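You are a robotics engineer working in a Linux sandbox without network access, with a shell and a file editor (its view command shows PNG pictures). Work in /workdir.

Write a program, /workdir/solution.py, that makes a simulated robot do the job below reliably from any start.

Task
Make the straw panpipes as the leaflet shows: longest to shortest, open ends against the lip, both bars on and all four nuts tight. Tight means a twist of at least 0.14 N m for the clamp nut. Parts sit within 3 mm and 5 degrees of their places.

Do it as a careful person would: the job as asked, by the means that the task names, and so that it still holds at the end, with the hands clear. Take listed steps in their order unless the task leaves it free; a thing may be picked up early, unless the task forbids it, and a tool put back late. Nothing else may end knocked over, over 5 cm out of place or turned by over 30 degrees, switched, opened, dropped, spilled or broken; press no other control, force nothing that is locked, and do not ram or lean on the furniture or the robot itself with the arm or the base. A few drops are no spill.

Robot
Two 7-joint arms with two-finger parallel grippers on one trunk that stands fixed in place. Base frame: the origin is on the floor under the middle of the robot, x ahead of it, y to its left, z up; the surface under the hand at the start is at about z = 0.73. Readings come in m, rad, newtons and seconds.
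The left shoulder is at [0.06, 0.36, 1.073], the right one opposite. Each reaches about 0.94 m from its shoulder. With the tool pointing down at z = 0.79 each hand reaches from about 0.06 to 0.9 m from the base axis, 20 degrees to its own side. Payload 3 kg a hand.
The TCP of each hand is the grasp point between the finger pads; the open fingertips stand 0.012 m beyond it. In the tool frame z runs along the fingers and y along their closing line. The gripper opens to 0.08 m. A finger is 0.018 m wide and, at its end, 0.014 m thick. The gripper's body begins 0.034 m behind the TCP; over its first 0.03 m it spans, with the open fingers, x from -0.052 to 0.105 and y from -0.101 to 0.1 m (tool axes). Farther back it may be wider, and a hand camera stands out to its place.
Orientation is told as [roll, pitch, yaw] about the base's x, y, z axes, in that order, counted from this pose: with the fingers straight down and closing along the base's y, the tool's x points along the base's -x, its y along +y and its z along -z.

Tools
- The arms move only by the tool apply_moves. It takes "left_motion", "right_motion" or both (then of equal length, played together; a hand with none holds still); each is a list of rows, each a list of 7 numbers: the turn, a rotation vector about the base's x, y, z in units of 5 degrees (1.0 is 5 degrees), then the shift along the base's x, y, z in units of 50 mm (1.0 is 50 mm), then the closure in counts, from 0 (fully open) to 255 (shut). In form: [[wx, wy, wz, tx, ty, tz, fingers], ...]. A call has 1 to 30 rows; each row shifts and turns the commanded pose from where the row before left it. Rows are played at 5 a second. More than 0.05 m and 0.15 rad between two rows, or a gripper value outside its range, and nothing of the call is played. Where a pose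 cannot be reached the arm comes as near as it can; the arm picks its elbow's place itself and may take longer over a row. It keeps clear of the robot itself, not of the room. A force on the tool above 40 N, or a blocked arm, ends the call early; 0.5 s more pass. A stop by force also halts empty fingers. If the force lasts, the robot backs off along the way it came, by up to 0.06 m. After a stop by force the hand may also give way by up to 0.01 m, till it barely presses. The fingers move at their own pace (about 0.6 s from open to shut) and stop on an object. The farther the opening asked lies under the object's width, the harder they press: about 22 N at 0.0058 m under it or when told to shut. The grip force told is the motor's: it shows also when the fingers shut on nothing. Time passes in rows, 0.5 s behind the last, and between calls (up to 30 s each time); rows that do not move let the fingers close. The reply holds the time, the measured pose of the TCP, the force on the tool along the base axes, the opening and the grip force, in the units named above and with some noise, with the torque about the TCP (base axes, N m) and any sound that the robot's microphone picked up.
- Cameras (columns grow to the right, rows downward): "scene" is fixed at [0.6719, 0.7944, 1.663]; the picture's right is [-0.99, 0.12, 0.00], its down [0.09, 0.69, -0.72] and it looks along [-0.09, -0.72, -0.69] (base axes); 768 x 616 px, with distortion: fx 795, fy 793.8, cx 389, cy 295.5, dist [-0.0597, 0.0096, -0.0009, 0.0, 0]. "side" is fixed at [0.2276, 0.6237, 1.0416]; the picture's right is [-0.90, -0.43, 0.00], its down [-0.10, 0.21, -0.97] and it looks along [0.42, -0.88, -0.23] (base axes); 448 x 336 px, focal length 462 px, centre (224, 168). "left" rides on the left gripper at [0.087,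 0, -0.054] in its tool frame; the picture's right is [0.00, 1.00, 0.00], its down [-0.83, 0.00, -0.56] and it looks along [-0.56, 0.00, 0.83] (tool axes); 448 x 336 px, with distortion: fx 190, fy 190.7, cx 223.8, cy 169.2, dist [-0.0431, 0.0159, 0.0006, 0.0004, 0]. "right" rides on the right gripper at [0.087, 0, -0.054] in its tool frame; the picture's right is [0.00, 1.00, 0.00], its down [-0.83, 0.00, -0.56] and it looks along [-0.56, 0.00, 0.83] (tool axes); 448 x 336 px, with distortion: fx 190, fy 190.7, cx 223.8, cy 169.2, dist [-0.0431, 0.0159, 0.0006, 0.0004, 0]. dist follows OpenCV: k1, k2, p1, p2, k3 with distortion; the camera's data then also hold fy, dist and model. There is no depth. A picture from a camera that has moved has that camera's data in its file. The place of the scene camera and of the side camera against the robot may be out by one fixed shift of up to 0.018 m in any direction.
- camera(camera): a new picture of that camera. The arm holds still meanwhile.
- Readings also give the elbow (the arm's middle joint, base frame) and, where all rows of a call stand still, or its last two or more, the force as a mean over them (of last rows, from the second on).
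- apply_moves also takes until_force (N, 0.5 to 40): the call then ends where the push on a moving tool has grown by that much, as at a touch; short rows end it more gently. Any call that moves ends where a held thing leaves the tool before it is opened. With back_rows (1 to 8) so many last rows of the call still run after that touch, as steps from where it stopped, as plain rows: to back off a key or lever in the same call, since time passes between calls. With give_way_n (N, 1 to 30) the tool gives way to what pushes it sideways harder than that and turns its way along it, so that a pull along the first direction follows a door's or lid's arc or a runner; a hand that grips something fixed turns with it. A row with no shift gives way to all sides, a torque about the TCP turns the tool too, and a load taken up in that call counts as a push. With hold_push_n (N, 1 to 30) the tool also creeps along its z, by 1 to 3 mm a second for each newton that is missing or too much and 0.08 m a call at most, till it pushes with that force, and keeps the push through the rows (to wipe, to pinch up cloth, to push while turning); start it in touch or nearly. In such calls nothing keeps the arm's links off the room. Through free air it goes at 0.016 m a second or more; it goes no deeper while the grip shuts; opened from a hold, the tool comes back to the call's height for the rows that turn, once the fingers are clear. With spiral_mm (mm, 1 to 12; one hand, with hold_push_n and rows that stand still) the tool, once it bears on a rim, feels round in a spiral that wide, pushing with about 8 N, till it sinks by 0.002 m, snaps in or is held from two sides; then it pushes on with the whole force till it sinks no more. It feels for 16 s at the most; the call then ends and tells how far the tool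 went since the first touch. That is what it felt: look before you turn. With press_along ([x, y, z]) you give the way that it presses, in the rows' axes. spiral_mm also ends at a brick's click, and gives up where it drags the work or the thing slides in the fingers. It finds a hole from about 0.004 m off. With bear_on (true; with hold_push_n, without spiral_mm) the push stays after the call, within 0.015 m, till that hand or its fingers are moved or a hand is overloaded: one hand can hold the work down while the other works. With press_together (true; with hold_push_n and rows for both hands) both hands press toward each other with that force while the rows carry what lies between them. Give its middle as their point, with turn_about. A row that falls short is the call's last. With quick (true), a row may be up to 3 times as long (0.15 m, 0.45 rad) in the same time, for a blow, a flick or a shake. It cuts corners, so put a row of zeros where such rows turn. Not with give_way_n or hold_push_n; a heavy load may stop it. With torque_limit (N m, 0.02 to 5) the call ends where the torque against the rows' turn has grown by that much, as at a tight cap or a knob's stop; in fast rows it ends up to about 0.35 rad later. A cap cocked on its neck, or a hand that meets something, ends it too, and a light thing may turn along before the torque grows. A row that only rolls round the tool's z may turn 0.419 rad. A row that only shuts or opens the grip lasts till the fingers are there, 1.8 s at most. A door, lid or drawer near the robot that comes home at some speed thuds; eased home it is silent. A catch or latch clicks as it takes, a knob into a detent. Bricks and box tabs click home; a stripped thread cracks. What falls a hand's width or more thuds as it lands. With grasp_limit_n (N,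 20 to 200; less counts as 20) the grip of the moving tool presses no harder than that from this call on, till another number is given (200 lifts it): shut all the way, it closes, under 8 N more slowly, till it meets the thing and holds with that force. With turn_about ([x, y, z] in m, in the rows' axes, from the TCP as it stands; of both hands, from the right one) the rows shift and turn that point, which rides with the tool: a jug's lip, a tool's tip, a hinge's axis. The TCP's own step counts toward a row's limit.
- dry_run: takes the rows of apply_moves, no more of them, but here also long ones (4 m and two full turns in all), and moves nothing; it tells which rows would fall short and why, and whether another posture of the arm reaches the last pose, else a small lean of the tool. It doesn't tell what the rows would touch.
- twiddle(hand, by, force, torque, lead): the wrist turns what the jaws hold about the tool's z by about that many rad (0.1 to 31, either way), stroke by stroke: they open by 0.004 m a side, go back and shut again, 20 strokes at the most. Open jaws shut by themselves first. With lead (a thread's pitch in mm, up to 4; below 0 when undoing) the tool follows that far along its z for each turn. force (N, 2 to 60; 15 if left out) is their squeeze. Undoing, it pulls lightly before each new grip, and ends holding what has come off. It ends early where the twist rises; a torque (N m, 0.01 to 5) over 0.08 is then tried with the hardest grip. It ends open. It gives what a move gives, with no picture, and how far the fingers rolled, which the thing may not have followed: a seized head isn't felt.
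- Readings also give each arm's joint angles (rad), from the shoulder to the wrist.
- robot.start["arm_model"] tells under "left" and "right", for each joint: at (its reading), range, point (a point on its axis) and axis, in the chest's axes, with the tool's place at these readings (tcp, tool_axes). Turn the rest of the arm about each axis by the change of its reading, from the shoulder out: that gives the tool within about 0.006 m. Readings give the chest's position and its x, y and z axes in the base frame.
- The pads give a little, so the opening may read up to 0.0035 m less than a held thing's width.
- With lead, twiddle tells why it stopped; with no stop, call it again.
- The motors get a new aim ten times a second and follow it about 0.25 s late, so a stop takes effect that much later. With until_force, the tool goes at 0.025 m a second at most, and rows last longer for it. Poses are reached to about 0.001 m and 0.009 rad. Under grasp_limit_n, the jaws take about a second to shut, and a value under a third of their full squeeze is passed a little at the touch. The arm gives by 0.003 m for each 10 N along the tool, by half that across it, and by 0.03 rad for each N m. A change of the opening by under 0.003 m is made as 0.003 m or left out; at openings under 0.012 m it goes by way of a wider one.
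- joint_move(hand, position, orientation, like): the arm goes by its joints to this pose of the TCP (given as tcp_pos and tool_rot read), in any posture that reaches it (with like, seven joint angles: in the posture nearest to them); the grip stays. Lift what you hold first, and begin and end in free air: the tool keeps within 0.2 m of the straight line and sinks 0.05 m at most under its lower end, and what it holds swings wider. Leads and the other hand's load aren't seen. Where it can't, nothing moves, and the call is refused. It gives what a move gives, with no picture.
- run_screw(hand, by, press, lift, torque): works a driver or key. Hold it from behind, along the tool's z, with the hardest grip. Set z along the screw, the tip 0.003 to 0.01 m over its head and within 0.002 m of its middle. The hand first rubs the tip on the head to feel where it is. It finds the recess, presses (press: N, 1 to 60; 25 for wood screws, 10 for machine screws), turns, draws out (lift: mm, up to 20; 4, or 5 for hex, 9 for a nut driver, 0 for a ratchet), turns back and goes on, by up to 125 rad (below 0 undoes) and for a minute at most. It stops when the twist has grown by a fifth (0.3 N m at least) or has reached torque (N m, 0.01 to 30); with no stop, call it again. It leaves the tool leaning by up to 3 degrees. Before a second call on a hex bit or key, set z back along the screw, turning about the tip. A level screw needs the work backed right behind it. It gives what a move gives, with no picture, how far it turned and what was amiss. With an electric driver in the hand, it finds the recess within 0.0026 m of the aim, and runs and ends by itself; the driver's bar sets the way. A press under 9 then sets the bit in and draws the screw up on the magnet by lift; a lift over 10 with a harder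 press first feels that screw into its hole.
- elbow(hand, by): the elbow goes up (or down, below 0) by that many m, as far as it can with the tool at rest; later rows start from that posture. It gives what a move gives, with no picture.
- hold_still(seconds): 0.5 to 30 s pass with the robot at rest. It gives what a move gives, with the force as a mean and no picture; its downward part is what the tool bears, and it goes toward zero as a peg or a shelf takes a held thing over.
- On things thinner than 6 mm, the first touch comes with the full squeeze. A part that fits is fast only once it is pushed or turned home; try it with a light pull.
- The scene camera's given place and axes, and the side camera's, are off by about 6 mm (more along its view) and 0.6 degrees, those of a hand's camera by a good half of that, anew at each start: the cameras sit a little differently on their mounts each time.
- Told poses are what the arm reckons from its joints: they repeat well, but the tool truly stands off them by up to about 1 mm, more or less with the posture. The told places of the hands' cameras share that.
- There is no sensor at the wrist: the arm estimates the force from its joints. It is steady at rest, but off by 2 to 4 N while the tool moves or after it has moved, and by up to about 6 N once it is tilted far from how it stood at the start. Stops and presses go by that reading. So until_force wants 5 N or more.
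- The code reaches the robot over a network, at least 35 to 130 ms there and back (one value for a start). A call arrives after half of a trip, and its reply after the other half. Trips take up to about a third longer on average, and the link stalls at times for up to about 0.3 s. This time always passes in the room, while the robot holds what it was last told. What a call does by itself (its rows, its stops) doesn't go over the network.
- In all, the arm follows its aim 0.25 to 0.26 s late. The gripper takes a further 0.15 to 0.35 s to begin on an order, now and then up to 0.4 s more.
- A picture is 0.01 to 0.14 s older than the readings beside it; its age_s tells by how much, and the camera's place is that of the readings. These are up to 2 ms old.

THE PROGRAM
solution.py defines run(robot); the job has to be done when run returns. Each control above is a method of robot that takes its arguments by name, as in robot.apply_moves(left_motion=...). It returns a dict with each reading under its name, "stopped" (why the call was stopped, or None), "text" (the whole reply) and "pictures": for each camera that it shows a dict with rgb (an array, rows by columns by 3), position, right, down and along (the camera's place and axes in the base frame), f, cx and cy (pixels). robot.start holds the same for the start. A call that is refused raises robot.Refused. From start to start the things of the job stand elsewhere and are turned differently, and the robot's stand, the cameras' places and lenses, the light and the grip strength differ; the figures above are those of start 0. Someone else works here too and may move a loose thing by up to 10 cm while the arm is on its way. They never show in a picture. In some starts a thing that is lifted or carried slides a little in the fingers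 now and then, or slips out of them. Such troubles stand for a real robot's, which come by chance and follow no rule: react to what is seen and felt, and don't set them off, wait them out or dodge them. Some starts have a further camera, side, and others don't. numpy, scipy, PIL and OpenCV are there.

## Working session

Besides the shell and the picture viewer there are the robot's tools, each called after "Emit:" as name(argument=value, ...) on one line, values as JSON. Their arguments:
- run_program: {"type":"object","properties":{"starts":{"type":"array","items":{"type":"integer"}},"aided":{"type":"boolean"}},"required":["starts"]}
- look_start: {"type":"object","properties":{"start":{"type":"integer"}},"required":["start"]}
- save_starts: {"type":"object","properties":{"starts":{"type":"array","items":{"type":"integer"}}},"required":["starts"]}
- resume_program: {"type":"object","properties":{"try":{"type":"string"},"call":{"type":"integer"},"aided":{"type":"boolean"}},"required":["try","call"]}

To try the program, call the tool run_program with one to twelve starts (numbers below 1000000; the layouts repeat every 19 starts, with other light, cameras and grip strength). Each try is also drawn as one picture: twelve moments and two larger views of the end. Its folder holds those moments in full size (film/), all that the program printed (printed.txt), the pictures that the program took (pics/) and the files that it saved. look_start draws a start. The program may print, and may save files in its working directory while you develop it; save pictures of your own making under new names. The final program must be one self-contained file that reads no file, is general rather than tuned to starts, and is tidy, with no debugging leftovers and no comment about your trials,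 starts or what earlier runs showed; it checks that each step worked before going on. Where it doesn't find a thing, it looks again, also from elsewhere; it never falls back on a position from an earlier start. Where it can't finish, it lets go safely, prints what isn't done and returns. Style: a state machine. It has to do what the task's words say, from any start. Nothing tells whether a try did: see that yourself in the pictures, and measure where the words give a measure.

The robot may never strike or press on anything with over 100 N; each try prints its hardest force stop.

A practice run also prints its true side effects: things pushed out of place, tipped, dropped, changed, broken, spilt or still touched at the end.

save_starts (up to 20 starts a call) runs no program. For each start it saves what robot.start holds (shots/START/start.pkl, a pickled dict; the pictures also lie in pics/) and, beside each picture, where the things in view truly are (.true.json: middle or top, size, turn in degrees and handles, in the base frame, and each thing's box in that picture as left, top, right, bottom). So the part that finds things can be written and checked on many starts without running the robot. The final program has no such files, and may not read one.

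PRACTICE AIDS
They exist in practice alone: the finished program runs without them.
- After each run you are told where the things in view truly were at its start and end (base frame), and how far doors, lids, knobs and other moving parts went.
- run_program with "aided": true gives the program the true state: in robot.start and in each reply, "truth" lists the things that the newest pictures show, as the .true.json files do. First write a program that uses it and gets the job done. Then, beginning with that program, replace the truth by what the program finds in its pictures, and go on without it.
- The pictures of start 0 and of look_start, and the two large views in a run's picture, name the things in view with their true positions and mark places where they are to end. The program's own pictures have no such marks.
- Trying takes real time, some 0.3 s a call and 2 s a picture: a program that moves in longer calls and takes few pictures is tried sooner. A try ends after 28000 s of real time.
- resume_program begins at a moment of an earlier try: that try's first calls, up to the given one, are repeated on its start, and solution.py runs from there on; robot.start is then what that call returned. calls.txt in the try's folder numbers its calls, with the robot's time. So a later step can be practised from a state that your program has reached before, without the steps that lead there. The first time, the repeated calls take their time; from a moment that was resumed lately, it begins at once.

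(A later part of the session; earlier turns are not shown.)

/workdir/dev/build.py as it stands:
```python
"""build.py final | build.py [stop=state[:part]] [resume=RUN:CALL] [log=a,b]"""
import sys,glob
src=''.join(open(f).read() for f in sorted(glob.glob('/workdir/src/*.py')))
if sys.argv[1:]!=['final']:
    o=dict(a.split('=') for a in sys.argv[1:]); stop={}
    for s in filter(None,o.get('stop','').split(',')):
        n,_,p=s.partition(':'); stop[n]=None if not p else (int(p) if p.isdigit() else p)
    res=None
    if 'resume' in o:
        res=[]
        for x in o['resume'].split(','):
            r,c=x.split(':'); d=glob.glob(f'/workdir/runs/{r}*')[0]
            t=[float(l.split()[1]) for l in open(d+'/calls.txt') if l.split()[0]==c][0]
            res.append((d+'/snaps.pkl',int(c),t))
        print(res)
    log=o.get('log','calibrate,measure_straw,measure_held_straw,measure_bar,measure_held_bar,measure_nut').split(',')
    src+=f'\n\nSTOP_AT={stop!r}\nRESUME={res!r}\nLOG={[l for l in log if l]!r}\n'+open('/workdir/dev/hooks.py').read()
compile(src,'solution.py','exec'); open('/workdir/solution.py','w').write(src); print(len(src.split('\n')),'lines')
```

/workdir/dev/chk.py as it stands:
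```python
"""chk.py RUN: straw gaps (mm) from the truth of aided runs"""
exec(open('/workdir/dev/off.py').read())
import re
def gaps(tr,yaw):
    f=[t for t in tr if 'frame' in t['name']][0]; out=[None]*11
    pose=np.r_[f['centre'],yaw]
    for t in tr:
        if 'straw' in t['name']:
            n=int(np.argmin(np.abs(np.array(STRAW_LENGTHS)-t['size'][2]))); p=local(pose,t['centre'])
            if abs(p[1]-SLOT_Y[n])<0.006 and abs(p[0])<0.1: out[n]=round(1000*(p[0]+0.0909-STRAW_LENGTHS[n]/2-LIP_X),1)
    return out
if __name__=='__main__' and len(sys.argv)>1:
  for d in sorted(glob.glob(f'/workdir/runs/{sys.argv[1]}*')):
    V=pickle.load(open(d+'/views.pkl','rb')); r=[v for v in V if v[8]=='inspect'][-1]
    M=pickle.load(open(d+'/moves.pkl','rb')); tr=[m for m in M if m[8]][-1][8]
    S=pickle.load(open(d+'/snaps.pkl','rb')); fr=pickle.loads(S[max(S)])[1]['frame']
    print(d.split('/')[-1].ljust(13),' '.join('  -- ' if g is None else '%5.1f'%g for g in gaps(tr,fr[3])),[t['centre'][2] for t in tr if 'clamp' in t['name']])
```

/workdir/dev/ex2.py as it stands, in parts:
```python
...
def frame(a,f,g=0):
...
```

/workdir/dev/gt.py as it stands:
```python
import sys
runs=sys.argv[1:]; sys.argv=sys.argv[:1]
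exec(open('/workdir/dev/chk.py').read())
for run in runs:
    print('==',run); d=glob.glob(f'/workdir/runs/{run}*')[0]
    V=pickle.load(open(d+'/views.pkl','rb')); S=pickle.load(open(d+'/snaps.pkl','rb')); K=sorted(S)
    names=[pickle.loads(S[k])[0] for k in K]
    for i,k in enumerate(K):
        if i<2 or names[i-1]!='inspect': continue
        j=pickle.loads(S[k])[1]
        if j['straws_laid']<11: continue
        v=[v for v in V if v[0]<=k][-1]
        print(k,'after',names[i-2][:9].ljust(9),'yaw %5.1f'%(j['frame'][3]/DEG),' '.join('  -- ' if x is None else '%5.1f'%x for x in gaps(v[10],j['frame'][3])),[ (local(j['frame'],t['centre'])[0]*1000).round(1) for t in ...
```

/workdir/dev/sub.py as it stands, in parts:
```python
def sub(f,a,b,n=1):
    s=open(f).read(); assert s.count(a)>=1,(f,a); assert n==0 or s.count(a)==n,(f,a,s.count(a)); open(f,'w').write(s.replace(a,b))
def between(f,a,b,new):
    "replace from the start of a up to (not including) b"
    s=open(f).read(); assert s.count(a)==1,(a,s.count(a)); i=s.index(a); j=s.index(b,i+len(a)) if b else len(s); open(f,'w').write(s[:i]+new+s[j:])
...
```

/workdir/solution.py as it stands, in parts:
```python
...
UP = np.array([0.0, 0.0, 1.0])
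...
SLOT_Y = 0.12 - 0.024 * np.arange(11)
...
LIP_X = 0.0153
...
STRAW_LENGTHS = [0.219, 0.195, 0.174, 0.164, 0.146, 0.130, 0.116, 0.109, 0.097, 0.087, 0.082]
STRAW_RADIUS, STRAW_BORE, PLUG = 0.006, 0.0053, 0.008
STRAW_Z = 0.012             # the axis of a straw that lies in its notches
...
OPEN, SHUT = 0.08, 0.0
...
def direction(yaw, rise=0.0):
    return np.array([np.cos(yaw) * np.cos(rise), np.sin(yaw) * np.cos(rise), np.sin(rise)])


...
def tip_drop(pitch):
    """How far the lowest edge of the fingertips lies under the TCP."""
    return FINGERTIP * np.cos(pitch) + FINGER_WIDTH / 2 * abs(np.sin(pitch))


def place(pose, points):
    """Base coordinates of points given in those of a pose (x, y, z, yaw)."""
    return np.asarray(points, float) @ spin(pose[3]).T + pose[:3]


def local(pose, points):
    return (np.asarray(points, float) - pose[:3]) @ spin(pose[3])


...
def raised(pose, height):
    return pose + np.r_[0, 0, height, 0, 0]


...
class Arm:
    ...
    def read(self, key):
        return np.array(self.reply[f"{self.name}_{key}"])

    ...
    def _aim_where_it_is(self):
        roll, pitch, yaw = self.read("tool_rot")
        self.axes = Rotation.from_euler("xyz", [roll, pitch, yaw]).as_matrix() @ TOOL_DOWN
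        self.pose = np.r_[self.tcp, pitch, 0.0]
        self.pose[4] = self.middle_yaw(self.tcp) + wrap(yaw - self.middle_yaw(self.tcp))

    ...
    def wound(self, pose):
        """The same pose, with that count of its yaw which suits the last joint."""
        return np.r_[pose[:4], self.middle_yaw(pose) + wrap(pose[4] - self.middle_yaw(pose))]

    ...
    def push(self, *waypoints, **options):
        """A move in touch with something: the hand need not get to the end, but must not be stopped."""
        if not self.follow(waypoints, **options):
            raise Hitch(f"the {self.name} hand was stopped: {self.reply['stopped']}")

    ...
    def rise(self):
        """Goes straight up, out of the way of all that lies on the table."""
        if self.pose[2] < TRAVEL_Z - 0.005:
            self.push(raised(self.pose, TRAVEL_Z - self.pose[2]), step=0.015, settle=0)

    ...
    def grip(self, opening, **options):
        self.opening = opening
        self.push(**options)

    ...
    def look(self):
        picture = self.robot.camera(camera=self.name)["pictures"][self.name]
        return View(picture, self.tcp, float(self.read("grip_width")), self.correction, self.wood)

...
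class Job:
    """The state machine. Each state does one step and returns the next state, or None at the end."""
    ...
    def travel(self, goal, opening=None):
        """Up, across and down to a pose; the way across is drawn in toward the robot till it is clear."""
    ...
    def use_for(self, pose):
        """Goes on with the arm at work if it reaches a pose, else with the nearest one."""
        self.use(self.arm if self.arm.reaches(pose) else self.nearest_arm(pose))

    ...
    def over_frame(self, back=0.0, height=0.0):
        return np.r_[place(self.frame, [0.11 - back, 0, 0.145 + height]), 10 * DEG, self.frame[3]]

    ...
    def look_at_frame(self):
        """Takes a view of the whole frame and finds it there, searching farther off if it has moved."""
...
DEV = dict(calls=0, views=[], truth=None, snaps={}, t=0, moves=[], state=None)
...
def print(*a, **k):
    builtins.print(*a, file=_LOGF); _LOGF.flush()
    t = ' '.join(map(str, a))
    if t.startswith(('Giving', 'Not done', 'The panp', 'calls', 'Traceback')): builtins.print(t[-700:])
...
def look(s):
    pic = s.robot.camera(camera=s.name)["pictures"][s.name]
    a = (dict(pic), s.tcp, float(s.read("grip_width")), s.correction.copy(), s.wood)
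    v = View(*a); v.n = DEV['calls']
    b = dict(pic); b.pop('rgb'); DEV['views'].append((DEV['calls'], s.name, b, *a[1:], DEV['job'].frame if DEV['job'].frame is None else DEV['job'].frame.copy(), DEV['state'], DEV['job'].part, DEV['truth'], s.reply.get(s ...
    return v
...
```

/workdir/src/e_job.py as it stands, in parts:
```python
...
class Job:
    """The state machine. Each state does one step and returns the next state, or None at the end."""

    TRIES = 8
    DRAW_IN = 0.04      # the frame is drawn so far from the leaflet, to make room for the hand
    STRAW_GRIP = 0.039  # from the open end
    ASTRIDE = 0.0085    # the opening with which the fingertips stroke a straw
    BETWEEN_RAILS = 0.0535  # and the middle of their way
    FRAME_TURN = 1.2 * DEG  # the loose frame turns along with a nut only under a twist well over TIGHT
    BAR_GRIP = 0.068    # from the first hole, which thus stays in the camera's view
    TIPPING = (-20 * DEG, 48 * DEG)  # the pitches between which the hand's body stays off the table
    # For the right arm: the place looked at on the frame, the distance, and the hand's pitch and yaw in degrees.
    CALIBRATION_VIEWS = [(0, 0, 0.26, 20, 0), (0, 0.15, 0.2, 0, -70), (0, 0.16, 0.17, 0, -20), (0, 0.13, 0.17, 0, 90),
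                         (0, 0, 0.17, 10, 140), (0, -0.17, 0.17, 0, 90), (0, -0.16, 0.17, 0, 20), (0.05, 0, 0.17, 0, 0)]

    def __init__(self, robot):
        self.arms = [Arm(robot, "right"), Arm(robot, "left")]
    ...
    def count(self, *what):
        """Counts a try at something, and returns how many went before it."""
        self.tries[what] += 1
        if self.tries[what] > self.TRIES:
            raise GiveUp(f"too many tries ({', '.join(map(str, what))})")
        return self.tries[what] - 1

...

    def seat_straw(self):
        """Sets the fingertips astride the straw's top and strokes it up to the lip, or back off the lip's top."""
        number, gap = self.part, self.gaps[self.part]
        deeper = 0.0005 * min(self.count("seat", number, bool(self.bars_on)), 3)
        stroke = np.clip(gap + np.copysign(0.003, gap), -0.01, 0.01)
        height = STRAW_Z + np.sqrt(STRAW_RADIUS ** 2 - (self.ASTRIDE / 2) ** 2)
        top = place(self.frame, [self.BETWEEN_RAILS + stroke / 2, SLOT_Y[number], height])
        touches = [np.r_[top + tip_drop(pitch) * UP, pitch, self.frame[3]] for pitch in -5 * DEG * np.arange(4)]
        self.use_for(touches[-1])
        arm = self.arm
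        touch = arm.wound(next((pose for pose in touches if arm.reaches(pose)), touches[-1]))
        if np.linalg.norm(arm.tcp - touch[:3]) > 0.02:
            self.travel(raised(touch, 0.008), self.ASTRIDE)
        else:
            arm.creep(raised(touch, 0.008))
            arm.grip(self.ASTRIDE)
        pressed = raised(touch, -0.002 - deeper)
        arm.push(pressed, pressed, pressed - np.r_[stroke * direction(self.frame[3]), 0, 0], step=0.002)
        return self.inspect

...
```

```bash
cd /workdir; cat > dev/exp_stroke.py <<'EOF'

def _gaps(tr,yaw):
    f=[t for t in tr if 'frame' in t['name']][0]; out=[None]*11
    pose=np.r_[f['centre'],yaw]
    for t in tr:
        if 'straw' in t['name']:
            n=int(np.argmin(np.abs(np.array(STRAW_LENGTHS)-t['size'][2]))); p=local(pose,t['centre'])
            if abs(p[1]-SLOT_Y[n])<0.006 and abs(p[0])<0.1: out[n]=1000*(p[0]+0.0909-STRAW_LENGTHS[n]/2-LIP_X)
    return out, local(pose*[0,0,0,1],f['centre'])[0]*1000
def inspect(s):
    s.use_for(s.over_frame()); s.look_at_frame(); arm=s.arm
    for number in NUMBERS:
      for opening,depth,step,hp in CASES:
        out=[]
        for stroke in (-0.006,0.009):
            arm.look(); g0,f0=_gaps(DEV['truth'],s.frame[3])
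            top=place(s.frame,[s.BETWEEN_RAILS+stroke/2,SLOT_Y[number],STRAW_Z+STRAW_RADIUS])
            touch=arm.wound(np.r_[top+tip_drop(0)*UP,0,s.frame[3]])
            s.travel(raised(touch,0.006),0.016)
            arm.grip(opening); w=float(arm.read('grip_width'))
            touch[2]-=STRAW_RADIUS-np.sqrt(STRAW_RADIUS**2-min(w/2,0.005)**2)
            pressed=raised(touch,-depth)
            end=pressed-np.r_[stroke*direction(s.frame[3]),0,0]
            F0=arm.read('contact_force')
            if hp:
                arm.push(touch,step=0.002); arm.push(arm.pose,arm.pose,arm.pose,hold_push_n=hp); arm.push(arm.pose-np.r_[stroke*direction(s.frame[3]),0,0],step=step,hold_push_n=hp)
            else:
                arm.push(pressed,step=0.002); arm.push(end,step=step)
            F=arm.read('contact_force')-F0; e=(arm.tcp-(end[:3] if not hp else touch[:3]))*1000; w2=float(arm.read('grip_width'))
            if hp: arm._aim_where_it_is()
            arm.rise(); s.look_at_frame(); g1,f1=_gaps(DEV['truth'],s.frame[3])
            out.append('%4.1f>%4.1f fr %4.1f w %4.1f/%4.1f F %4.1f %4.1f ez %3.1f ex %4.1f'%(g0[number] if g0[number] is not None else 99,g1[number] if g1[number] is not None else 99,f1-f0,w*1000,w2*1000,F[0],F[2],e[2],e[0]))
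        builtins.print(number,opening,depth,step,hp,'|',' | '.join(out))
Job.inspect=inspect
NUMBERS=[1]
CASES=[(0.0085,0.002,0.002,0),(0.0085,0.004,0.002,0),(0.0085,0.006,0.002,0),(0.0,0.002,0.002,0),(0.0,0.004,0.002,0),(0.006,0.004,0.002,0),(0.0095,0.004,0.002,0),(0.0085,0.004,0.0007,0),(0.0085,0.004,0.005,0),(0.0085,0.001,0.002,0),(0.0085,0,0.002,8)]
EOF
python3 dev/build.py resume=034_start9:92 && cat dev/exp_stroke.py >> solution.py
```

```text
[('/workdir/runs/034_start9/snaps.pkl', 92, 136.5)]
1840 lines
```

Emit:
resume_program(try="034_start9", call=92, aided=true)

```text
start 9: the program ran to its end; ended at 986 s after 608 calls; force stops 2, the hardest at 56 N; side effects: none; picture: runs/038_start9/film.png
truly, at the start (base frame, m): panpipe frame middle [0.724, -0.22, 0.752], turned -90.0 degrees; long straw pipe middle [0.656, -0.477, 0.75], turned -90.0 degrees; long straw pipe middle [0.643, 0.121, 0.75], turned -90.0 degrees; long straw pipe middle [0.633, -0.603, 0.75], turned -90.0 degrees; long straw pipe middle [0.628, 0.205, 0.75], turned -90.0 degrees; long straw pipe middle [0.619, 0.037, 0.75], turned -90.0 degrees; long straw pipe middle [0.612, -0.519, 0.749], turned -90.0 degrees; long straw pipe middle [0.604, -0.005, 0.75], turned -90.0 degrees; short straw pipe middle [0.6, 0.163, 0.75], turned -90.0 degrees; short straw pipe middle [0.595, -0.561, 0.75], turned -90.0 degrees; short straw pipe middle [0.589, 0.079, 0.75], turned -90.0 degrees; short straw pipe middle [0.587, -0.435, 0.75], turned -90.0 degrees; clamp bar middle [0.526, -0.224, 0.748], turned -89.0 degrees; clamp bar middle [0.57, -0.223, 0.748], turned -89.0 degrees; clamp nut middle [0.786, 0.041, 0.743], turned 144.0 degrees; clamp nut middle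 [0.727, -0.433, 0.743], turned 117.0 degrees
truly, at the end (base frame, m): panpipe frame middle [0.686, -0.218, 0.752], turned -89.0 degrees; long straw pipe middle [0.726, -0.097, 0.748], turned -89.0 degrees; long straw pipe middle [0.706, -0.121, 0.748], turned -89.0 degrees; long straw pipe middle [0.705, -0.146, 0.748], turned -89.0 degrees; long straw pipe middle [0.628, 0.205, 0.75], turned -90.0 degrees; long straw pipe middle [0.619, 0.037, 0.75], turned -90.0 degrees; long straw pipe middle [0.612, -0.519, 0.749], turned -90.0 degrees; long straw pipe middle [0.604, -0.005, 0.75], turned -90.0 degrees; short straw pipe middle [0.6, 0.163, 0.75], turned -90.0 degrees; short straw pipe middle [0.595, -0.561, 0.75], turned -90.0 degrees; short straw pipe middle [0.589, 0.079, 0.75], turned -90.0 degrees; short straw pipe middle [0.587, -0.435, 0.75], turned -90.0 degrees; clamp bar middle [0.523, -0.224, 0.748], turned -90.0 degrees; clamp bar middle [0.567, -0.224, 0.748], turned -90.0 degrees; clamp nut middle [0.786, 0.041, 0.743], turned 144.0 degrees; clamp nut middle [0.727, -0.433, 0.743], turned 117.0 degrees
> 0.3 fr -0.1 w  0.2/ 0.3 F  1.7  2.7 ez 1.6 ex  0.2
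1 0.0 0.004 0.002 0 |  0.3> 6.3 fr  0.0 w  0.7/ 0.7 F -2.1  5.8 ez 3.6 ex  0.5 |  6.3> 0.2 fr  0.1 w  0.9/ 0.9 F  2.8  5.8 ez 3.8 ex  2.5
1 0.006 0.004 0.002 0 |  0.2> 5.3 fr -0.2 w  6.0/ 6.1 F -1.8  5.7 ez 3.2 ex -0.5 |  5.3> 0.3 fr  0.0 w  7.5/ 8.3 F  0.9  5.2 ez 3.2 ex  1.5
1 0.0085 0.002 0.002 0 |  1.2> 4.3 fr -0.1 w  9.2/ 8.8 F -0.8  3.6 ez 1.8 ex  0.1 |  4.3> 0.2 fr  0.2 w  8.2/ 8.5 F  1.8  1.7 ez 1.7 ex  0.8
1 0.0085 0.004 0.002 0 |  0.2> 1.2 fr  0.8 w  9.4/10.0 F  1.5  2.2 ez 2.9 ex  0.8 |  1.2>-0.5 fr -1.7 w  8.3/ 8.8 F  3.6  6.1 ez 3.1 ex  1.7
1 0.0085 0.002 0.002 0 | -0.2> 0.8 fr  0.1 w  8.3/ 6.0 F -1.4  6.1 ez 2.5 ex  0.7 |  0.8>-0.2 fr -0.1 w  8.2/ 9.2 F  1.0  2.2 ez 1.0 ex  1.0
1 0.0085 0.004 0.002 0 | -0.2>-0.1 fr -0.1 w  7.7/ 8.3 F -1.0  5.2 ez 3.3 ex  1.5 | -0.1>-0.1 fr -0.1 w  8.3/ 8.3 F  3.5  7.0 ez 5.1 ex  1.6
1 0.0085 0.002 0.002 0 | -0.2> 1.8 fr -0.0 w  9.4/ 8.5 F  1.0  4.0 ez 2.3 ex  0.2 |  1.8>-0.1 fr -1.3 w  8.2/ 8.5 F  1.4  4.4 ez 1.5 ex  0.8
1 0.0085 0.004 0.002 0 | -0.1> 2.9 fr  1.0 w  9.4/ 3.6 F  0.4  6.4 ez 5.7 ex  1.8 |  2.9>-0.0 fr -1.1 w  8.3/ 7.3 F  0.4  1.6 ez 4.8 ex  2.4
1 0.0085 0.002 0.002 0 |  4.0> 6.0 fr -0.1 w  8.7/ 9.2 F -0.8  3.4 ez 1.4 ex  0.2 |  6.0> 5.9 fr  0.2 w  8.2/ 8.0 F  0.6  2.5 ez 1.7 ex  0.9
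1 0.0085 0.002 0.002 0 |  5.9> 7.9 fr  0.1 w  8.3/ 8.7 F -0.9  3.9 ez 1.6 ex  0.5 |  7.9> 6.9 fr  0.0 w  8.2/ 8.8 F  1.2  2.7 ez 1.2 ex  0.4
1 0.0085 0.004 0.002 0 |  6.9> 8.9 fr -0.0 w  8.5/ 8.8 F -0.5  6.4 ez 3.2 ex  1.5 |  8.9> 2.9 fr -0.0 w  8.7/ 1.9 F -3.1 12.4 ez 5.3 ex  1.8
1 0.0085 0.006 0.002 0 |  2.9> 5.8 fr  0.2 w  8.3/ 8.3 F -3.1 13.6 ez 5.8 ex  2.3 |  5.8> 0.9 fr -0.1 w  7.8/ 8.7 F  1.6  6.3 ez 4.9 ex  1.6
1 0.0 0.002 0.002 0 |  0.9> 7.0 fr -0.2 w  0.0/ 0.0 F -1.1  3.5 ez 1.7 ex  0.3 |  7.0>-0.1 fr  0.1 w  0.0/ 0.0 F  2.4  3.2 ez 1.6 ex  1.6
1 0.0 0.004 0.002 0 | -0.1> 5.9 fr  0.1 w  0.0/ 0.0 F -3.0  5.6 ez 3.6 ex  0.5 |  5.9>-1.1 fr -0.1 w  0.2/ 0.2 F  3.0  5.8 ez 3.6 ex  2.5
1 0.006 0.004 0.002 0 | -1.1> 5.9 fr -0.1 w  7.3/ 7.7 F -2.4  6.2 ez 3.3 ex  0.4 |  5.9>-0.1 fr  0.2 w  6.5/ 7.0 F  3.6  6.1 ez 3.0 ex  2.3
1 0.0085 0.002 0.002 0 | -0.0> 1.0 fr  0.0 w  8.2/ 8.7 F  0.2  4.4 ez 1.4 ex  0.2 |  1.0>-0.0 fr  0.0 w  8.7/ 8.5 F -0.8  4.3 ez 1.5 ex  0.1
Giving up: too many tries (inspect failed, 2).
Not done: 9 straws, the white bar, the black bar, the rear left nut, the front left nut, the rear right nut, the front right nut.
calls 700 t 986.0 cpu 13
```

```bash
cd /workdir; cut -c1-150 runs/038_start9/printed.txt | head -20; grep -v "^\[" runs/038_start9/log.txt | cut -c1-170 | head -30
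```

```text
1 0.0085 0.002 0.002 0 | -0.6> 1.4 fr  0.2 w  8.2/ 9.5 F -0.5  3.6 ez 0.7 ex  0.4 |  1.4> 0.4 fr -0.2 w  8.0/ 3.6 F  1.4  5.0 ez 3.1 ex  1.2
1 0.0085 0.002 0.002 0 |  3.4> 9.4 fr -0.0 w  8.2/ 8.2 F -1.7  3.7 ez 1.7 ex  0.6 |  9.4> 5.4 fr -0.0 w  9.4/ 8.5 F -0.3  6.5 ez 2.1 ex  0.7
1 0.0085 0.004 0.002 0 |  5.4> 7.4 fr  0.1 w  8.0/ 8.0 F -1.3  6.9 ez 3.3 ex  0.5 |  7.4>-0.6 fr -0.1 w  9.2/ 7.8 F  3.3  7.6 ez 4.1 ex  2.0
1 0.0085 0.006 0.002 0 | -0.6> 3.3 fr  0.2 w  8.2/ 8.8 F -1.5 10.4 ez 5.0 ex  1.8 |  3.3>-0.6 fr -0.1 w  8.0/ 4.9 F  0.0 11.2 ez 6.1 ex  2.1
1 0.0 0.002 0.002 0 | -0.6> 3.4 fr  0.1 w  0.9/ 0.9 F -1.1  2.3 ez 1.7 ex -0.3 |  3.4>-0.5 fr -0.3 w  0.3/ 0.3 F  2.5  3.1 ez 1.6 ex  1.4
1 0.0 0.004 0.002 0 | -0.5> 4.6 fr -0.1 w  0.9/ 0.9 F -1.2  7.8 ez 3.7 ex  0.3 |  4.6>-0.5 fr  0.1 w  0.0/ 0.0 F  4.1  7.8 ez 3.3 ex  3.0
1 0.006 0.004 0.002 0 | -0.5> 5.6 fr -0.0 w  6.3/ 6.8 F -1.2  7.4 ez 3.0 ex  1.0 |  5.6> 0.7 fr -1.2 w  5.3/ 5.8 F  3.1  5.5 ez 3.4 ex  1.8
1 0.0085 0.002 0.002 0 |  3.5> 5.6 fr -0.1 w  8.3/ 9.4 F -3.2 11.3 ez 0.6 ex  0.4 |  5.6>-0.4 fr -1.2 w  7.7/ 7.8 F  1.8  3.1 ez 1.7 ex  0.2
1 0.0085 0.004 0.002 0 | -0.4> 5.6 fr  0.1 w  7.7/ 7.8 F -2.2  6.9 ez 3.2 ex  0.5 |  5.6> 5.7 fr -0.2 w  7.7/ 8.7 F  1.6  5.0 ez 2.9 ex  1.6
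1 0.0085 0.006 0.002 0 |  5.7> 6.3 fr  3.0 w  8.2/11.2 F -4.6  7.3 ez 4.7 ex -0.2 |  6.3> 0.3 fr -0.1 w  7.8/ 9.0 F  2.9  7.6 ez 4.7 ex  2.1
1 0.0 0.002 0.002 0 |  0.3> 6.2 fr  0.1 w  0.0/ 0.0 F -1.6  2.8 ez 1.6 ex -0.4 |  6.2> 0.3 fr -0.1 w  0.2/ 0.3 F  1.7  2.7 ez 1.6 ex  0.2
1 0.0 0.004 0.002 0 |  0.3> 6.3 fr  0.0 w  0.7/ 0.7 F -2.1  5.8 ez 3.6 ex  0.5 |  6.3> 0.2 fr  0.1 w  0.9/ 0.9 F  2.8  5.8 ez 3.8 ex  2.5
1 0.006 0.004 0.002 0 |  0.2> 5.3 fr -0.2 w  6.0/ 6.1 F -1.8  5.7 ez 3.2 ex -0.5 |  5.3> 0.3 fr  0.0 w  7.5/ 8.3 F  0.9  5.2 ez 3.2 ex  1.5
1 0.0085 0.002 0.002 0 |  1.2> 4.3 fr -0.1 w  9.2/ 8.8 F -0.8  3.6 ez 1.8 ex  0.1 |  4.3> 0.2 fr  0.2 w  8.2/ 8.5 F  1.8  1.7 ez 1.7 ex  0.8
1 0.0085 0.004 0.002 0 |  0.2> 1.2 fr  0.8 w  9.4/10.0 F  1.5  2.2 ez 2.9 ex  0.8 |  1.2>-0.5 fr -1.7 w  8.3/ 8.8 F  3.6  6.1 ez 3.1 ex  1.7
1 0.0085 0.002 0.002 0 | -0.2> 0.8 fr  0.1 w  8.3/ 6.0 F -1.4  6.1 ez 2.5 ex  0.7 |  0.8>-0.2 fr -0.1 w  8.2/ 9.2 F  1.0  2.2 ez 1.0 ex  1.0
1 0.0085 0.004 0.002 0 | -0.2>-0.1 fr -0.1 w  7.7/ 8.3 F -1.0  5.2 ez 3.3 ex  1.5 | -0.1>-0.1 fr -0.1 w  8.3/ 8.3 F  3.5  7.0 ez 5.1 ex  1.6
1 0.0085 0.002 0.002 0 | -0.2> 1.8 fr -0.0 w  9.4/ 8.5 F  1.0  4.0 ez 2.3 ex  0.2 |  1.8>-0.1 fr -1.3 w  8.2/ 8.5 F  1.4  4.4 ez 1.5 ex  0.8
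1 0.0085 0.004 0.002 0 | -0.1> 2.9 fr  1.0 w  9.4/ 3.6 F  0.4  6.4 ez 5.7 ex  1.8 |  2.9>-0.0 fr -1.1 w  8.3/ 7.3 F  0.4  1.6 ez 4.8 ex  2.4
1 0.0085 0.002 0.002 0 |  4.0> 6.0 fr -0.1 w  8.7/ 9.2 F -0.8  3.4 ez 1.4 ex  0.2 |  6.0> 5.9 fr  0.2 w  8.2/ 8.0 F  0.6  2.5 ez 1.7 ex  0.9
   STOP 129 stopped in row 1 (right hand): the force on the tool passed its limit at 56 N (the readings are from after the
inspect: the right hand was stopped: stopped in row 1 (right hand): the force on the tool passed its limit at 56 N (the readings are from after the stop); the commanded p
   STOP 246 stopped in row 4 (right hand): the held thing left the tool; the commanded pose is now the measured one
inspect: the right hand was stopped: stopped in row 4 (right hand): the held thing left the tool; the commanded pose is now the measured one
   STOP 363 stopped in row 1 (right hand): the held thing left the tool; the commanded pose is now the measured one
inspect: the right hand was stopped: stopped in row 1 (right hand): the held thing left the tool; the commanded pose is now the measured one
   STOP 418 stopped in row 2 (right hand): the held thing left the tool; the commanded pose is now the measured one
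inspect: the right hand was stopped: stopped in row 2 (right hand): the held thing left the tool; the commanded pose is now the measured one
   STOP 473 stopped in row 2 (right hand): the held thing left the tool; the commanded pose is now the measured one
inspect: the right hand was stopped: stopped in row 2 (right hand): the held thing left the tool; the commanded pose is now the measured one
   STOP 518 stopped in row 4 (right hand): the held thing left the tool; the commanded pose is now the measured one
inspect: the right hand was stopped: stopped in row 4 (right hand): the held thing left the tool; the commanded pose is now the measured one
   STOP 545 stopped in row 1 (right hand): the held thing left the tool; the commanded pose is now the measured one
inspect: the right hand was stopped: stopped in row 1 (right hand): the held thing left the tool; the commanded pose is now the measured one
   STOP 661 stopped in row 8 (right hand): the force on the tool passed its limit at 40 N (the readings are from after the
inspect: the right hand was stopped: stopped in row 8 (right hand): the force on the tool passed its limit at 40 N (the readings are from after the stop); the commanded p
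   STOP 698 stopped in row 3 (right hand): the held thing left the tool; the commanded pose is now the measured one
inspect: the right hand was stopped: stopped in row 3 (right hand): the held thing left the tool; the commanded pose is now the measured one
Giving up: too many tries (inspect failed, 2).
Not done: 9 straws, the white bar, the black bar, the rear left nut, the front left nut, the rear right nut, the front right nut.
calls 700 t 986.0 cpu 13
```

```bash
cd /workdir; cat > /tmp/e.py <<'EOF'
exec(open('/workdir/dev/sub.py').read())
sub(E,'''    ASTRIDE = 0.0085    # the opening with which the fingertips stroke a straw
    BETWEEN_RAILS = 0.0535  # and the middle of their way
''','''    BETWEEN_RAILS = 0.0535  # where the fingertips stroke a straw
''')
between(E,'    def seat_straw(self):','        touches = [','''    def seat_straw(self):
        """Sets the shut fingertips on the straw and strokes it up to the lip, or back off the lip's top."""
        number, gap = self.part, self.gaps[self.part]
        depth = 0.003 + 0.0005 * min(self.count("seat", number, bool(self.bars_on)), 3)
        stroke = np.clip(gap + np.copysign(0.003, gap), -0.01, 0.01)
        top = place(self.frame, [self.BETWEEN_RAILS + stroke / 2, SLOT_Y[number], STRAW_Z + STRAW_RADIUS])
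''')
sub(E,'self.travel(raised(touch, 0.008), self.ASTRIDE)','self.travel(raised(touch, 0.008), SHUT)')
sub(E,'arm.grip(self.ASTRIDE)','arm.grip(SHUT)')
sub(E,'raised(touch, -0.002 - deeper)','raised(touch, -depth)')
EOF
cat dev/sub.py; python3 /tmp/e.py; grep -n -A22 "def seat_straw" src/e_job.py
sed -i 's/^NUMBERS=.*/NUMBERS=[0,4,7,10]/; s/^CASES=.*/CASES=[(0,0.002,0.002,0),(0,0.003,0.002,0),(0,0.0045,0.002,0)]/' dev/exp_stroke.py
python3 dev/build.py resume=034_start14:995 && cat dev/exp_stroke.py >> solution.py
```

```text
def sub(f,a,b,n=1):
    s=open(f).read(); assert s.count(a)>=1,(f,a); assert n==0 or s.count(a)==n,(f,a,s.count(a)); open(f,'w').write(s.replace(a,b))
def between(f,a,b,new):
    "replace from the start of a up to (not including) b"
    s=open(f).read(); assert s.count(a)==1,(a,s.count(a)); i=s.index(a); j=s.index(b,i+len(a)) if b else len(s); open(f,'w').write(s[:i]+new+s[j:])
A,B,D,E=['/workdir/src/'+x for x in ('a_base.py','b_parts.py','d_arm.py','e_job.py')]
436:    def seat_straw(self):
437-        """Sets the shut fingertips on the straw and strokes it up to the lip, or back off the lip's top."""
438-        number, gap = self.part, self.gaps[self.part]
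439-        depth = 0.003 + 0.0005 * min(self.count("seat", number, bool(self.bars_on)), 3)
440-        stroke = np.clip(gap + np.copysign(0.003, gap), -0.01, 0.01)
441-        top = place(self.frame, [self.BETWEEN_RAILS + stroke / 2, SLOT_Y[number], STRAW_Z + STRAW_RADIUS])
442-        touches = [np.r_[top + tip_drop(pitch) * UP, pitch, self.frame[3]] for pitch in -5 * DEG * np.arange(4)]
443-        self.use_for(touches[-1])
444-        arm = self.arm
445-        touch = arm.wound(next((pose for pose in touches if arm.reaches(pose)), touches[-1]))
446-        if np.linalg.norm(arm.tcp - touch[:3]) > 0.02:
447-            self.travel(raised(touch, 0.008), SHUT)
448-        else:
449-            arm.creep(raised(touch, 0.008))
450-            arm.grip(SHUT)
451-        pressed = raised(touch, -depth)
452-        arm.push(pressed, pressed, pressed - np.r_[stroke * direction(self.frame[3]), 0, 0], step=0.002)
453-        return self.inspect
454-
455-    # ------------------------------------------------------------------------------------------ states: bars
456-
457-    def plan_bar(self, bar):
458-        pose = np.r_[point_on(bar, self.BAR_GRIP) + 0.004 * UP, np.clip(-bar[4], -12 * DEG, 12 * DEG), bar[3]]
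[('/workdir/runs/034_start14/snaps.pkl', 995, 1306.5)]
1838 lines
```

Emit:
resume_program(try="034_start14", call=995, aided=true)

```text
start 14: the program ran to its end; ended at 3469 s after 1596 calls; force stops 0; side effects: none; picture: runs/039_start14/film.png
truly, at the start (base frame, m): panpipe frame middle [0.723, -0.288, 0.752], turned -90.0 degrees; long straw pipe middle [0.654, -0.558, 0.75], turned -87.0 degrees; long straw pipe middle [0.643, 0.071, 0.75], turned -90.0 degrees; long straw pipe middle [0.637, -0.685, 0.75], turned -87.0 degrees; long straw pipe middle [0.628, 0.155, 0.75], turned -90.0 degrees; long straw pipe middle [0.619, -0.013, 0.75], turned -90.0 degrees; long straw pipe middle [0.612, -0.603, 0.749], turned -87.0 degrees; long straw pipe middle [0.604, -0.055, 0.75], turned -90.0 degrees; short straw pipe middle [0.6, 0.113, 0.75], turned -90.0 degrees; short straw pipe middle [0.597, -0.645, 0.75], turned -87.0 degrees; short straw pipe middle [0.589, 0.029, 0.75], turned -90.0 degrees; short straw pipe middle [0.583, -0.52, 0.75], turned -87.0 degrees; clamp bar middle [0.533, -0.263, 0.748], turned -90.0 degrees; clamp bar middle [0.577, -0.263, 0.748], turned -90.0 degrees; clamp nut middle [0.807, -0.006, 0.743], turned -104.0 degrees; clamp nut middle [0.791, -0.571, 0.743], turned 5.0 degrees
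truly, at the end (base frame, m): panpipe frame middle [0.685, -0.289, 0.752], turned -89.0 degrees; long straw pipe middle [0.715, -0.169, 0.748], turned -89.0 degrees; long straw pipe middle [0.705, -0.193, 0.748], turned -89.0 degrees; long straw pipe middle [0.695, -0.218, 0.748], turned -89.0 degrees; long straw pipe middle [0.691, -0.242, 0.748], turned -89.0 degrees; long straw pipe middle [0.681, -0.265, 0.748], turned -89.0 degrees; long straw pipe middle [0.675, -0.29, 0.748], turned -89.0 degrees; long straw pipe middle [0.668, -0.314, 0.748], turned -89.0 degrees; short straw pipe middle [0.669, -0.338, 0.748], turned -89.0 degrees; short straw pipe middle [0.662, -0.362, 0.748], turned -88.0 degrees; short straw pipe middle [0.663, -0.386, 0.748], turned -89.0 degrees; short straw pipe middle [0.666, -0.41, 0.748], turned -89.0 degrees; clamp bar middle [0.624, -0.291, 0.759], turned -89.0 degrees; clamp bar middle [0.718, -0.288, 0.759], turned -107.0 degrees; clamp nut middle [0.62, -0.143, 0.771], turned -118.0 degrees; clamp nut middle [0.627, -0.439, 0.771], turned 11.0 degrees
2  5.9 ez 1.6 ex  0.1 |  6.5>-0.4 fr -0.0 w  0.0/ 0.0 F  2.7  3.0 ez 1.8 ex  1.6
0 0 0.003 0.002 0 | -0.4> 5.6 fr -0.2 w  0.0/ 0.0 F -2.8  6.2 ez 2.6 ex -0.2 |  5.6>-0.4 fr  0.1 w  0.0/ 0.0 F  1.7  2.2 ez 2.7 ex  1.2
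0 0 0.0045 0.002 0 | -0.4> 5.6 fr  0.1 w  0.0/ 0.0 F -2.1  7.6 ez 4.2 ex  0.4 |  5.6>-0.3 fr -0.2 w  0.0/ 0.0 F  4.3  6.1 ez 4.3 ex  1.8
4 0 0.002 0.002 0 | -0.1> 4.9 fr  0.3 w  0.0/ 0.0 F -0.9  1.7 ez 1.9 ex  0.1 |  4.9>-0.1 fr -0.2 w  0.0/ 0.0 F  1.9  3.4 ez 1.8 ex  1.1
4 0 0.003 0.002 0 | -0.1> 5.9 fr -0.4 w  0.0/ 0.0 F -2.0  5.6 ez 2.5 ex  0.4 |  5.9>-0.1 fr -0.2 w  0.0/ 0.0 F  3.7  4.3 ez 2.8 ex  1.5
4 0 0.0045 0.002 0 | -0.1> 5.9 fr  0.6 w  0.0/ 0.0 F -4.2  8.4 ez 4.0 ex  0.7 |  5.9>-0.1 fr -0.2 w  0.0/ 0.0 F  2.3  5.8 ez 4.2 ex  2.9
7 0 0.002 0.002 0 |  9.5>10.5 fr  0.0 w  0.0/ 0.0 F -2.0  3.2 ez 1.5 ex -0.3 | 10.5> 9.4 fr -0.2 w  0.0/ 0.0 F  0.5  3.7 ez 1.7 ex  0.5
7 0 0.003 0.002 0 |  9.4> 9.5 fr  0.3 w  0.0/ 0.0 F -3.2  8.9 ez 2.6 ex -0.2 |  9.5> 8.5 fr  0.0 w  0.0/ 0.0 F  0.8  6.9 ez 2.7 ex  2.1
7 0 0.0045 0.002 0 |  8.5>11.0 fr -0.1 w  0.0/ 0.0 F -2.0  6.6 ez 4.2 ex  0.2 | 11.0> 3.0 fr -0.9 w  0.0/ 0.0 F  4.2  4.9 ez 4.4 ex  2.1
0 0 0.002 0.002 0 | -1.0> 5.1 fr -0.2 w  0.0/ 0.0 F -2.0  2.6 ez 1.8 ex  0.1 |  5.1>-1.0 fr  0.1 w  0.0/ 0.0 F  3.2  3.1 ez 1.9 ex  1.3
0 0 0.003 0.002 0 | -1.0> 5.0 fr -0.0 w  0.0/ 0.0 F -2.6  4.7 ez 2.7 ex  0.0 |  5.0>-0.9 fr -0.1 w  0.0/ 0.0 F  2.5  4.0 ez 2.8 ex  1.6
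0 0 0.0045 0.002 0 | -0.9> 4.9 fr  0.4 w  0.0/ 0.0 F -3.7 10.4 ez 4.0 ex -0.0 |  4.9>-1.1 fr -0.0 w  0.0/ 0.0 F  4.3  4.6 ez 4.3 ex  2.1
4 0 0.002 0.002 0 | -0.8> 5.2 fr -0.1 w  0.0/ 0.0 F -0.5  3.6 ez 1.6 ex  0.6 |  5.2>-0.8 fr -0.0 w  0.0/ 0.0 F  2.0  3.0 ez 1.9 ex  1.4
4 0 0.003 0.002 0 | -0.8> 5.2 fr  0.1 w  0.0/ 0.0 F -2.1  6.8 ez 2.5 ex -0.3 |  5.2> 0.2 fr -1.3 w  0.0/ 0.0 F  2.5  5.5 ez 2.6 ex  1.3
4 0 0.0045 0.002 0 |  0.2> 5.2 fr  0.3 w  0.0/ 0.0 F -4.0  9.5 ez 4.2 ex -0.1 |  5.2> 0.2 fr -0.1 w  0.0/ 0.0 F  4.2  7.1 ez 4.0 ex  2.7
7 0 0.002 0.002 0 |  3.9> 3.9 fr  0.7 w  0.0/ 0.0 F -1.3  4.3 ez 1.9 ex  0.1 |  3.9> 2.9 fr  0.3 w  0.0/ 0.0 F  0.2  2.5 ez 1.8 ex  0.6
7 0 0.003 0.002 0 |  2.9> 7.9 fr -0.2 w  0.0/ 0.0 F -5.4 10.0 ez 2.6 ex -0.8 |  7.9> 5.9 fr -0.0 w  0.0/ 0.0 F  2.1  3.9 ez 2.6 ex  1.5
7 0 0.0045 0.002 0 |  5.9>10.8 fr -0.3 w  0.0/ 0.0 F -5.9 10.7 ez 4.3 ex -0.9 | 10.8> 2.9 fr  0.4 w  0.0/ 0.0 F  4.9  5.1 ez 4.2 ex  2.7
Giving up: too many tries (inspect failed, 3).
The panpipes are finished.
calls 2591 t 3468.8 cpu 33
```

```bash
cd /workdir; grep -v "^\[" runs/039_start14/log.txt | cut -c1-170 | head -12; cut -c1-150 runs/039_start14/printed.txt | grep -E "^(7|10) " | head -30; python3 dev/gt.py 034_start14
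```

```text
   STOP 1173 stopped in row 8 (right hand): the force on the tool changed by as much as was asked; the commanded pose now l
inspect: something is in the way of the right hand
   STOP 1350 stopped in row 8 (right hand): the force on the tool changed by as much as was asked; the commanded pose now l
inspect: something is in the way of the right hand
   STOP 1527 stopped in row 8 (right hand): the force on the tool changed by as much as was asked; the commanded pose now l
inspect: something is in the way of the right hand
   STOP 1704 stopped in row 8 (right hand): the force on the tool changed by as much as was asked; the commanded pose now l
inspect: something is in the way of the right hand
   STOP 1881 stopped in row 8 (right hand): the force on the tool changed by as much as was asked; the commanded pose now l
inspect: something is in the way of the right hand
   STOP 2058 stopped in row 8 (right hand): the force on the tool changed by as much as was asked; the commanded pose now l
inspect: something is in the way of the right hand
7 0 0.002 0.002 0 |  2.3> 8.4 fr  0.3 w  0.0/ 0.0 F -3.2  3.8 ez 1.8 ex -0.2 |  8.4> 7.4 fr -0.2 w  0.0/ 0.0 F  4.3  3.9 ez 1.8 ex  1.5
7 0 0.003 0.002 0 |  7.4> 7.4 fr  0.2 w  0.0/ 0.0 F -3.4  6.6 ez 2.6 ex -0.1 |  7.4> 0.4 fr -0.1 w  0.0/ 0.0 F  1.2  5.6 ez 2.6 ex  2.3
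7 0 0.0045 0.002 0 |  0.4> 1.4 fr  0.0 w  0.0/ 0.0 F -3.9 10.4 ez 4.1 ex -0.6 |  1.4>-0.4 fr  0.3 w  0.0/ 0.0 F  4.1  8.4 ez 4.1 ex  3.0
7 0 0.002 0.002 0 |  0.4> 1.4 fr  0.0 w  0.0/ 0.0 F -3.2  3.7 ez 1.8 ex -0.1 |  1.4>-0.5 fr  0.1 w  0.0/ 0.0 F  0.4  2.4 ez 1.6 ex  0.0
7 0 0.003 0.002 0 | -0.5> 0.5 fr  0.2 w  0.0/ 0.0 F -2.1  5.9 ez 2.8 ex  0.3 |  0.5> 0.6 fr -0.3 w  0.0/ 0.0 F  4.0  4.9 ez 2.8 ex  1.9
7 0 0.0045 0.002 0 |  0.6>-0.4 fr  0.7 w  0.0/ 0.0 F -4.9  6.6 ez 4.2 ex  0.0 | -0.4>-0.4 fr -0.8 w  0.0/ 0.0 F  4.0  8.3 ez 4.2 ex  3.1
7 0 0.002 0.002 0 | -0.5> 0.5 fr  0.1 w  0.0/ 0.0 F -1.7  3.0 ez 1.9 ex -0.2 |  0.5>-0.5 fr -0.4 w  0.0/ 0.0 F  2.2  2.9 ez 1.8 ex  1.4
7 0 0.003 0.002 0 | -0.5> 5.5 fr  0.1 w  0.0/ 0.0 F -3.2  7.6 ez 2.5 ex  0.4 |  5.5> 4.5 fr  0.1 w  0.0/ 0.0 F  1.4  6.9 ez 2.8 ex  1.4
7 0 0.0045 0.002 0 |  4.5> 7.5 fr -0.1 w  0.0/ 0.0 F -5.7  9.6 ez 4.2 ex -0.9 |  7.5> 6.5 fr  0.2 w  0.0/ 0.0 F  1.7  8.5 ez 4.1 ex  2.2
7 0 0.002 0.002 0 |  5.3>10.3 fr -0.2 w  0.0/ 0.0 F -0.7  4.1 ez 1.6 ex -0.5 | 10.3> 9.3 fr  0.0 w  0.0/ 0.0 F  2.1  2.8 ez 1.8 ex  1.5
7 0 0.003 0.002 0 |  9.3>11.3 fr  0.2 w  0.0/ 0.0 F -4.2  6.7 ez 2.6 ex -0.2 | 11.3>10.3 fr -0.1 w  0.0/ 0.0 F  2.4  6.2 ez 2.8 ex  1.6
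7 0 0.0045 0.002 0 | 10.3>11.0 fr -1.0 w  0.0/ 0.0 F -5.0 10.6 ez 4.1 ex -0.3 | 11.0>11.0 fr  0.0 w  0.0/ 0.0 F  5.6  9.3 ez 4.2 ex  2.9
7 0 0.002 0.002 0 | 10.9>11.9 fr -0.1 w  0.0/ 0.0 F -3.1  4.6 ez 1.8 ex -0.2 | 11.9> 9.9 fr  0.2 w  0.0/ 0.0 F  2.0  3.9 ez 1.7 ex  1.7
7 0 0.003 0.002 0 |  9.9> 9.9 fr  0.7 w  0.0/ 0.0 F -3.0  5.6 ez 2.7 ex  0.1 |  9.9> 9.9 fr -0.7 w  0.0/ 0.0 F  3.6  5.3 ez 2.8 ex  2.2
7 0 0.0045 0.002 0 |  9.9> 9.9 fr  0.7 w  0.0/ 0.0 F -3.0  9.3 ez 4.1 ex  0.3 |  9.9> 8.9 fr  0.0 w  0.0/ 0.0 F  2.9  5.0 ez 4.2 ex  3.1
7 0 0.002 0.002 0 |  9.7> 9.8 fr  0.2 w  0.0/ 0.0 F -2.8  5.9 ez 1.7 ex -0.4 |  9.8> 8.8 fr  0.0 w  0.0/ 0.0 F  2.6  5.9 ez 1.7 ex  1.3
7 0 0.003 0.002 0 |  8.8> 9.8 fr -0.2 w  0.0/ 0.0 F -4.5  5.9 ez 2.8 ex -0.5 |  9.8> 8.8 fr  0.1 w  0.0/ 0.0 F  2.9  4.0 ez 2.7 ex  1.2
7 0 0.0045 0.002 0 |  8.8> 7.7 fr  0.8 w  0.0/ 0.0 F -2.8  7.4 ez 4.1 ex -0.2 |  7.7> 7.8 fr -0.7 w  0.0/ 0.0 F  2.5  7.0 ez 4.0 ex  2.5
7 0 0.002 0.002 0 |  7.6> 7.6 fr  1.1 w  0.0/ 0.0 F -2.1  5.5 ez 1.9 ex  0.1 |  7.6> 6.7 fr -0.9 w  0.0/ 0.0 F  3.2  2.3 ez 1.9 ex  1.3
7 0 0.003 0.002 0 |  6.7> 6.7 fr  0.9 w  0.0/ 0.0 F -3.5  5.1 ez 2.7 ex -0.5 |  6.7> 4.6 fr -0.1 w  0.0/ 0.0 F  3.5  6.8 ez 2.7 ex  1.8
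7 0 0.0045 0.002 0 |  4.6>10.6 fr  0.0 w  0.0/ 0.0 F -5.7 10.6 ez 4.1 ex -0.4 | 10.6> 9.7 fr  0.2 w  0.0/ 0.0 F  5.2  5.4 ez 4.2 ex  2.2
7 0 0.002 0.002 0 |  9.5>10.5 fr  0.0 w  0.0/ 0.0 F -2.0  3.2 ez 1.5 ex -0.3 | 10.5> 9.4 fr -0.2 w  0.0/ 0.0 F  0.5  3.7 ez 1.7 ex  0.5
7 0 0.003 0.002 0 |  9.4> 9.5 fr  0.3 w  0.0/ 0.0 F -3.2  8.9 ez 2.6 ex -0.2 |  9.5> 8.5 fr  0.0 w  0.0/ 0.0 F  0.8  6.9 ez 2.7 ex  2.1
7 0 0.0045 0.002 0 |  8.5>11.0 fr -0.1 w  0.0/ 0.0 F -2.0  6.6 ez 4.2 ex  0.2 | 11.0> 3.0 fr -0.9 w  0.0/ 0.0 F  4.2  4.9 ez 4.4 ex  2.1
7 0 0.002 0.002 0 |  3.9> 3.9 fr  0.7 w  0.0/ 0.0 F -1.3  4.3 ez 1.9 ex  0.1 |  3.9> 2.9 fr  0.3 w  0.0/ 0.0 F  0.2  2.5 ez 1.8 ex  0.6
7 0 0.003 0.002 0 |  2.9> 7.9 fr -0.2 w  0.0/ 0.0 F -5.4 10.0 ez 2.6 ex -0.8 |  7.9> 5.9 fr -0.0 w  0.0/ 0.0 F  2.1  3.9 ez 2.6 ex  1.5
7 0 0.0045 0.002 0 |  5.9>10.8 fr -0.3 w  0.0/ 0.0 F -5.9 10.7 ez 4.3 ex -0.9 | 10.8> 2.9 fr  0.4 w  0.0/ 0.0 F  4.9  5.1 ez 4.2 ex  2.7
== 034_start14
299 after seat_stra yaw   0.0  -0.8  -0.8  -0.4  -0.4  -0.4  -0.4  -0.4   3.1   2.1  -1.0   1.5 [np.float64(-68.3), np.float64(-24.3)]
319 after lay_bar   yaw   0.1  -0.7  -0.7  -0.3  -0.3  -0.4  -0.4  -0.4   3.0   2.0  -0.1   1.4 [np.float64(29.9), np.float64(-24.1)]
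334 after recover   yaw   0.1  -0.6  -0.7  -0.2  -0.3  -0.3  -0.4  -0.5   3.0   1.9  -0.1   1.3 [np.float64(29.6), np.float64(-24.3)]
356 after lay_bar   yaw   0.1  -0.7  -0.7  -0.3  -0.3  -0.3  -0.4  -0.4   3.0   2.0  -0.1   1.4 [np.float64(29.8), np.float64(124.8)]
494 after tighten_n yaw  -0.2   1.6   0.7   0.3   0.4   0.5   0.6   0.7   2.3   2.4   0.5   1.1 [np.float64(30.6), np.float64(124.6)]
636 after tighten_n yaw  -0.6   0.9   0.2  -0.1   0.1   0.4   0.6  -0.2   2.6   1.8   0.0   1.8 [np.float64(29.9), np.float64(123.9)]
834 after tighten_n yaw  -2.5   0.9   0.9   0.5   0.5   0.5   0.6   0.6   3.1   2.2   0.2   1.7 [np.float64(30.3), np.float64(124.4)]
990 after tighten_n yaw  -3.0   1.0   0.2   0.9   0.1   0.4   0.6   0.8   2.5   2.8   7.0   1.7 [np.float64(30.3), np.float64(124.4)]
998 after square_fr yaw  -0.3   1.4   0.5   1.2   1.3   1.5   0.6   0.7   3.4   2.5   7.7   2.3 [np.float64(30.3), np.float64(124.3)]
```

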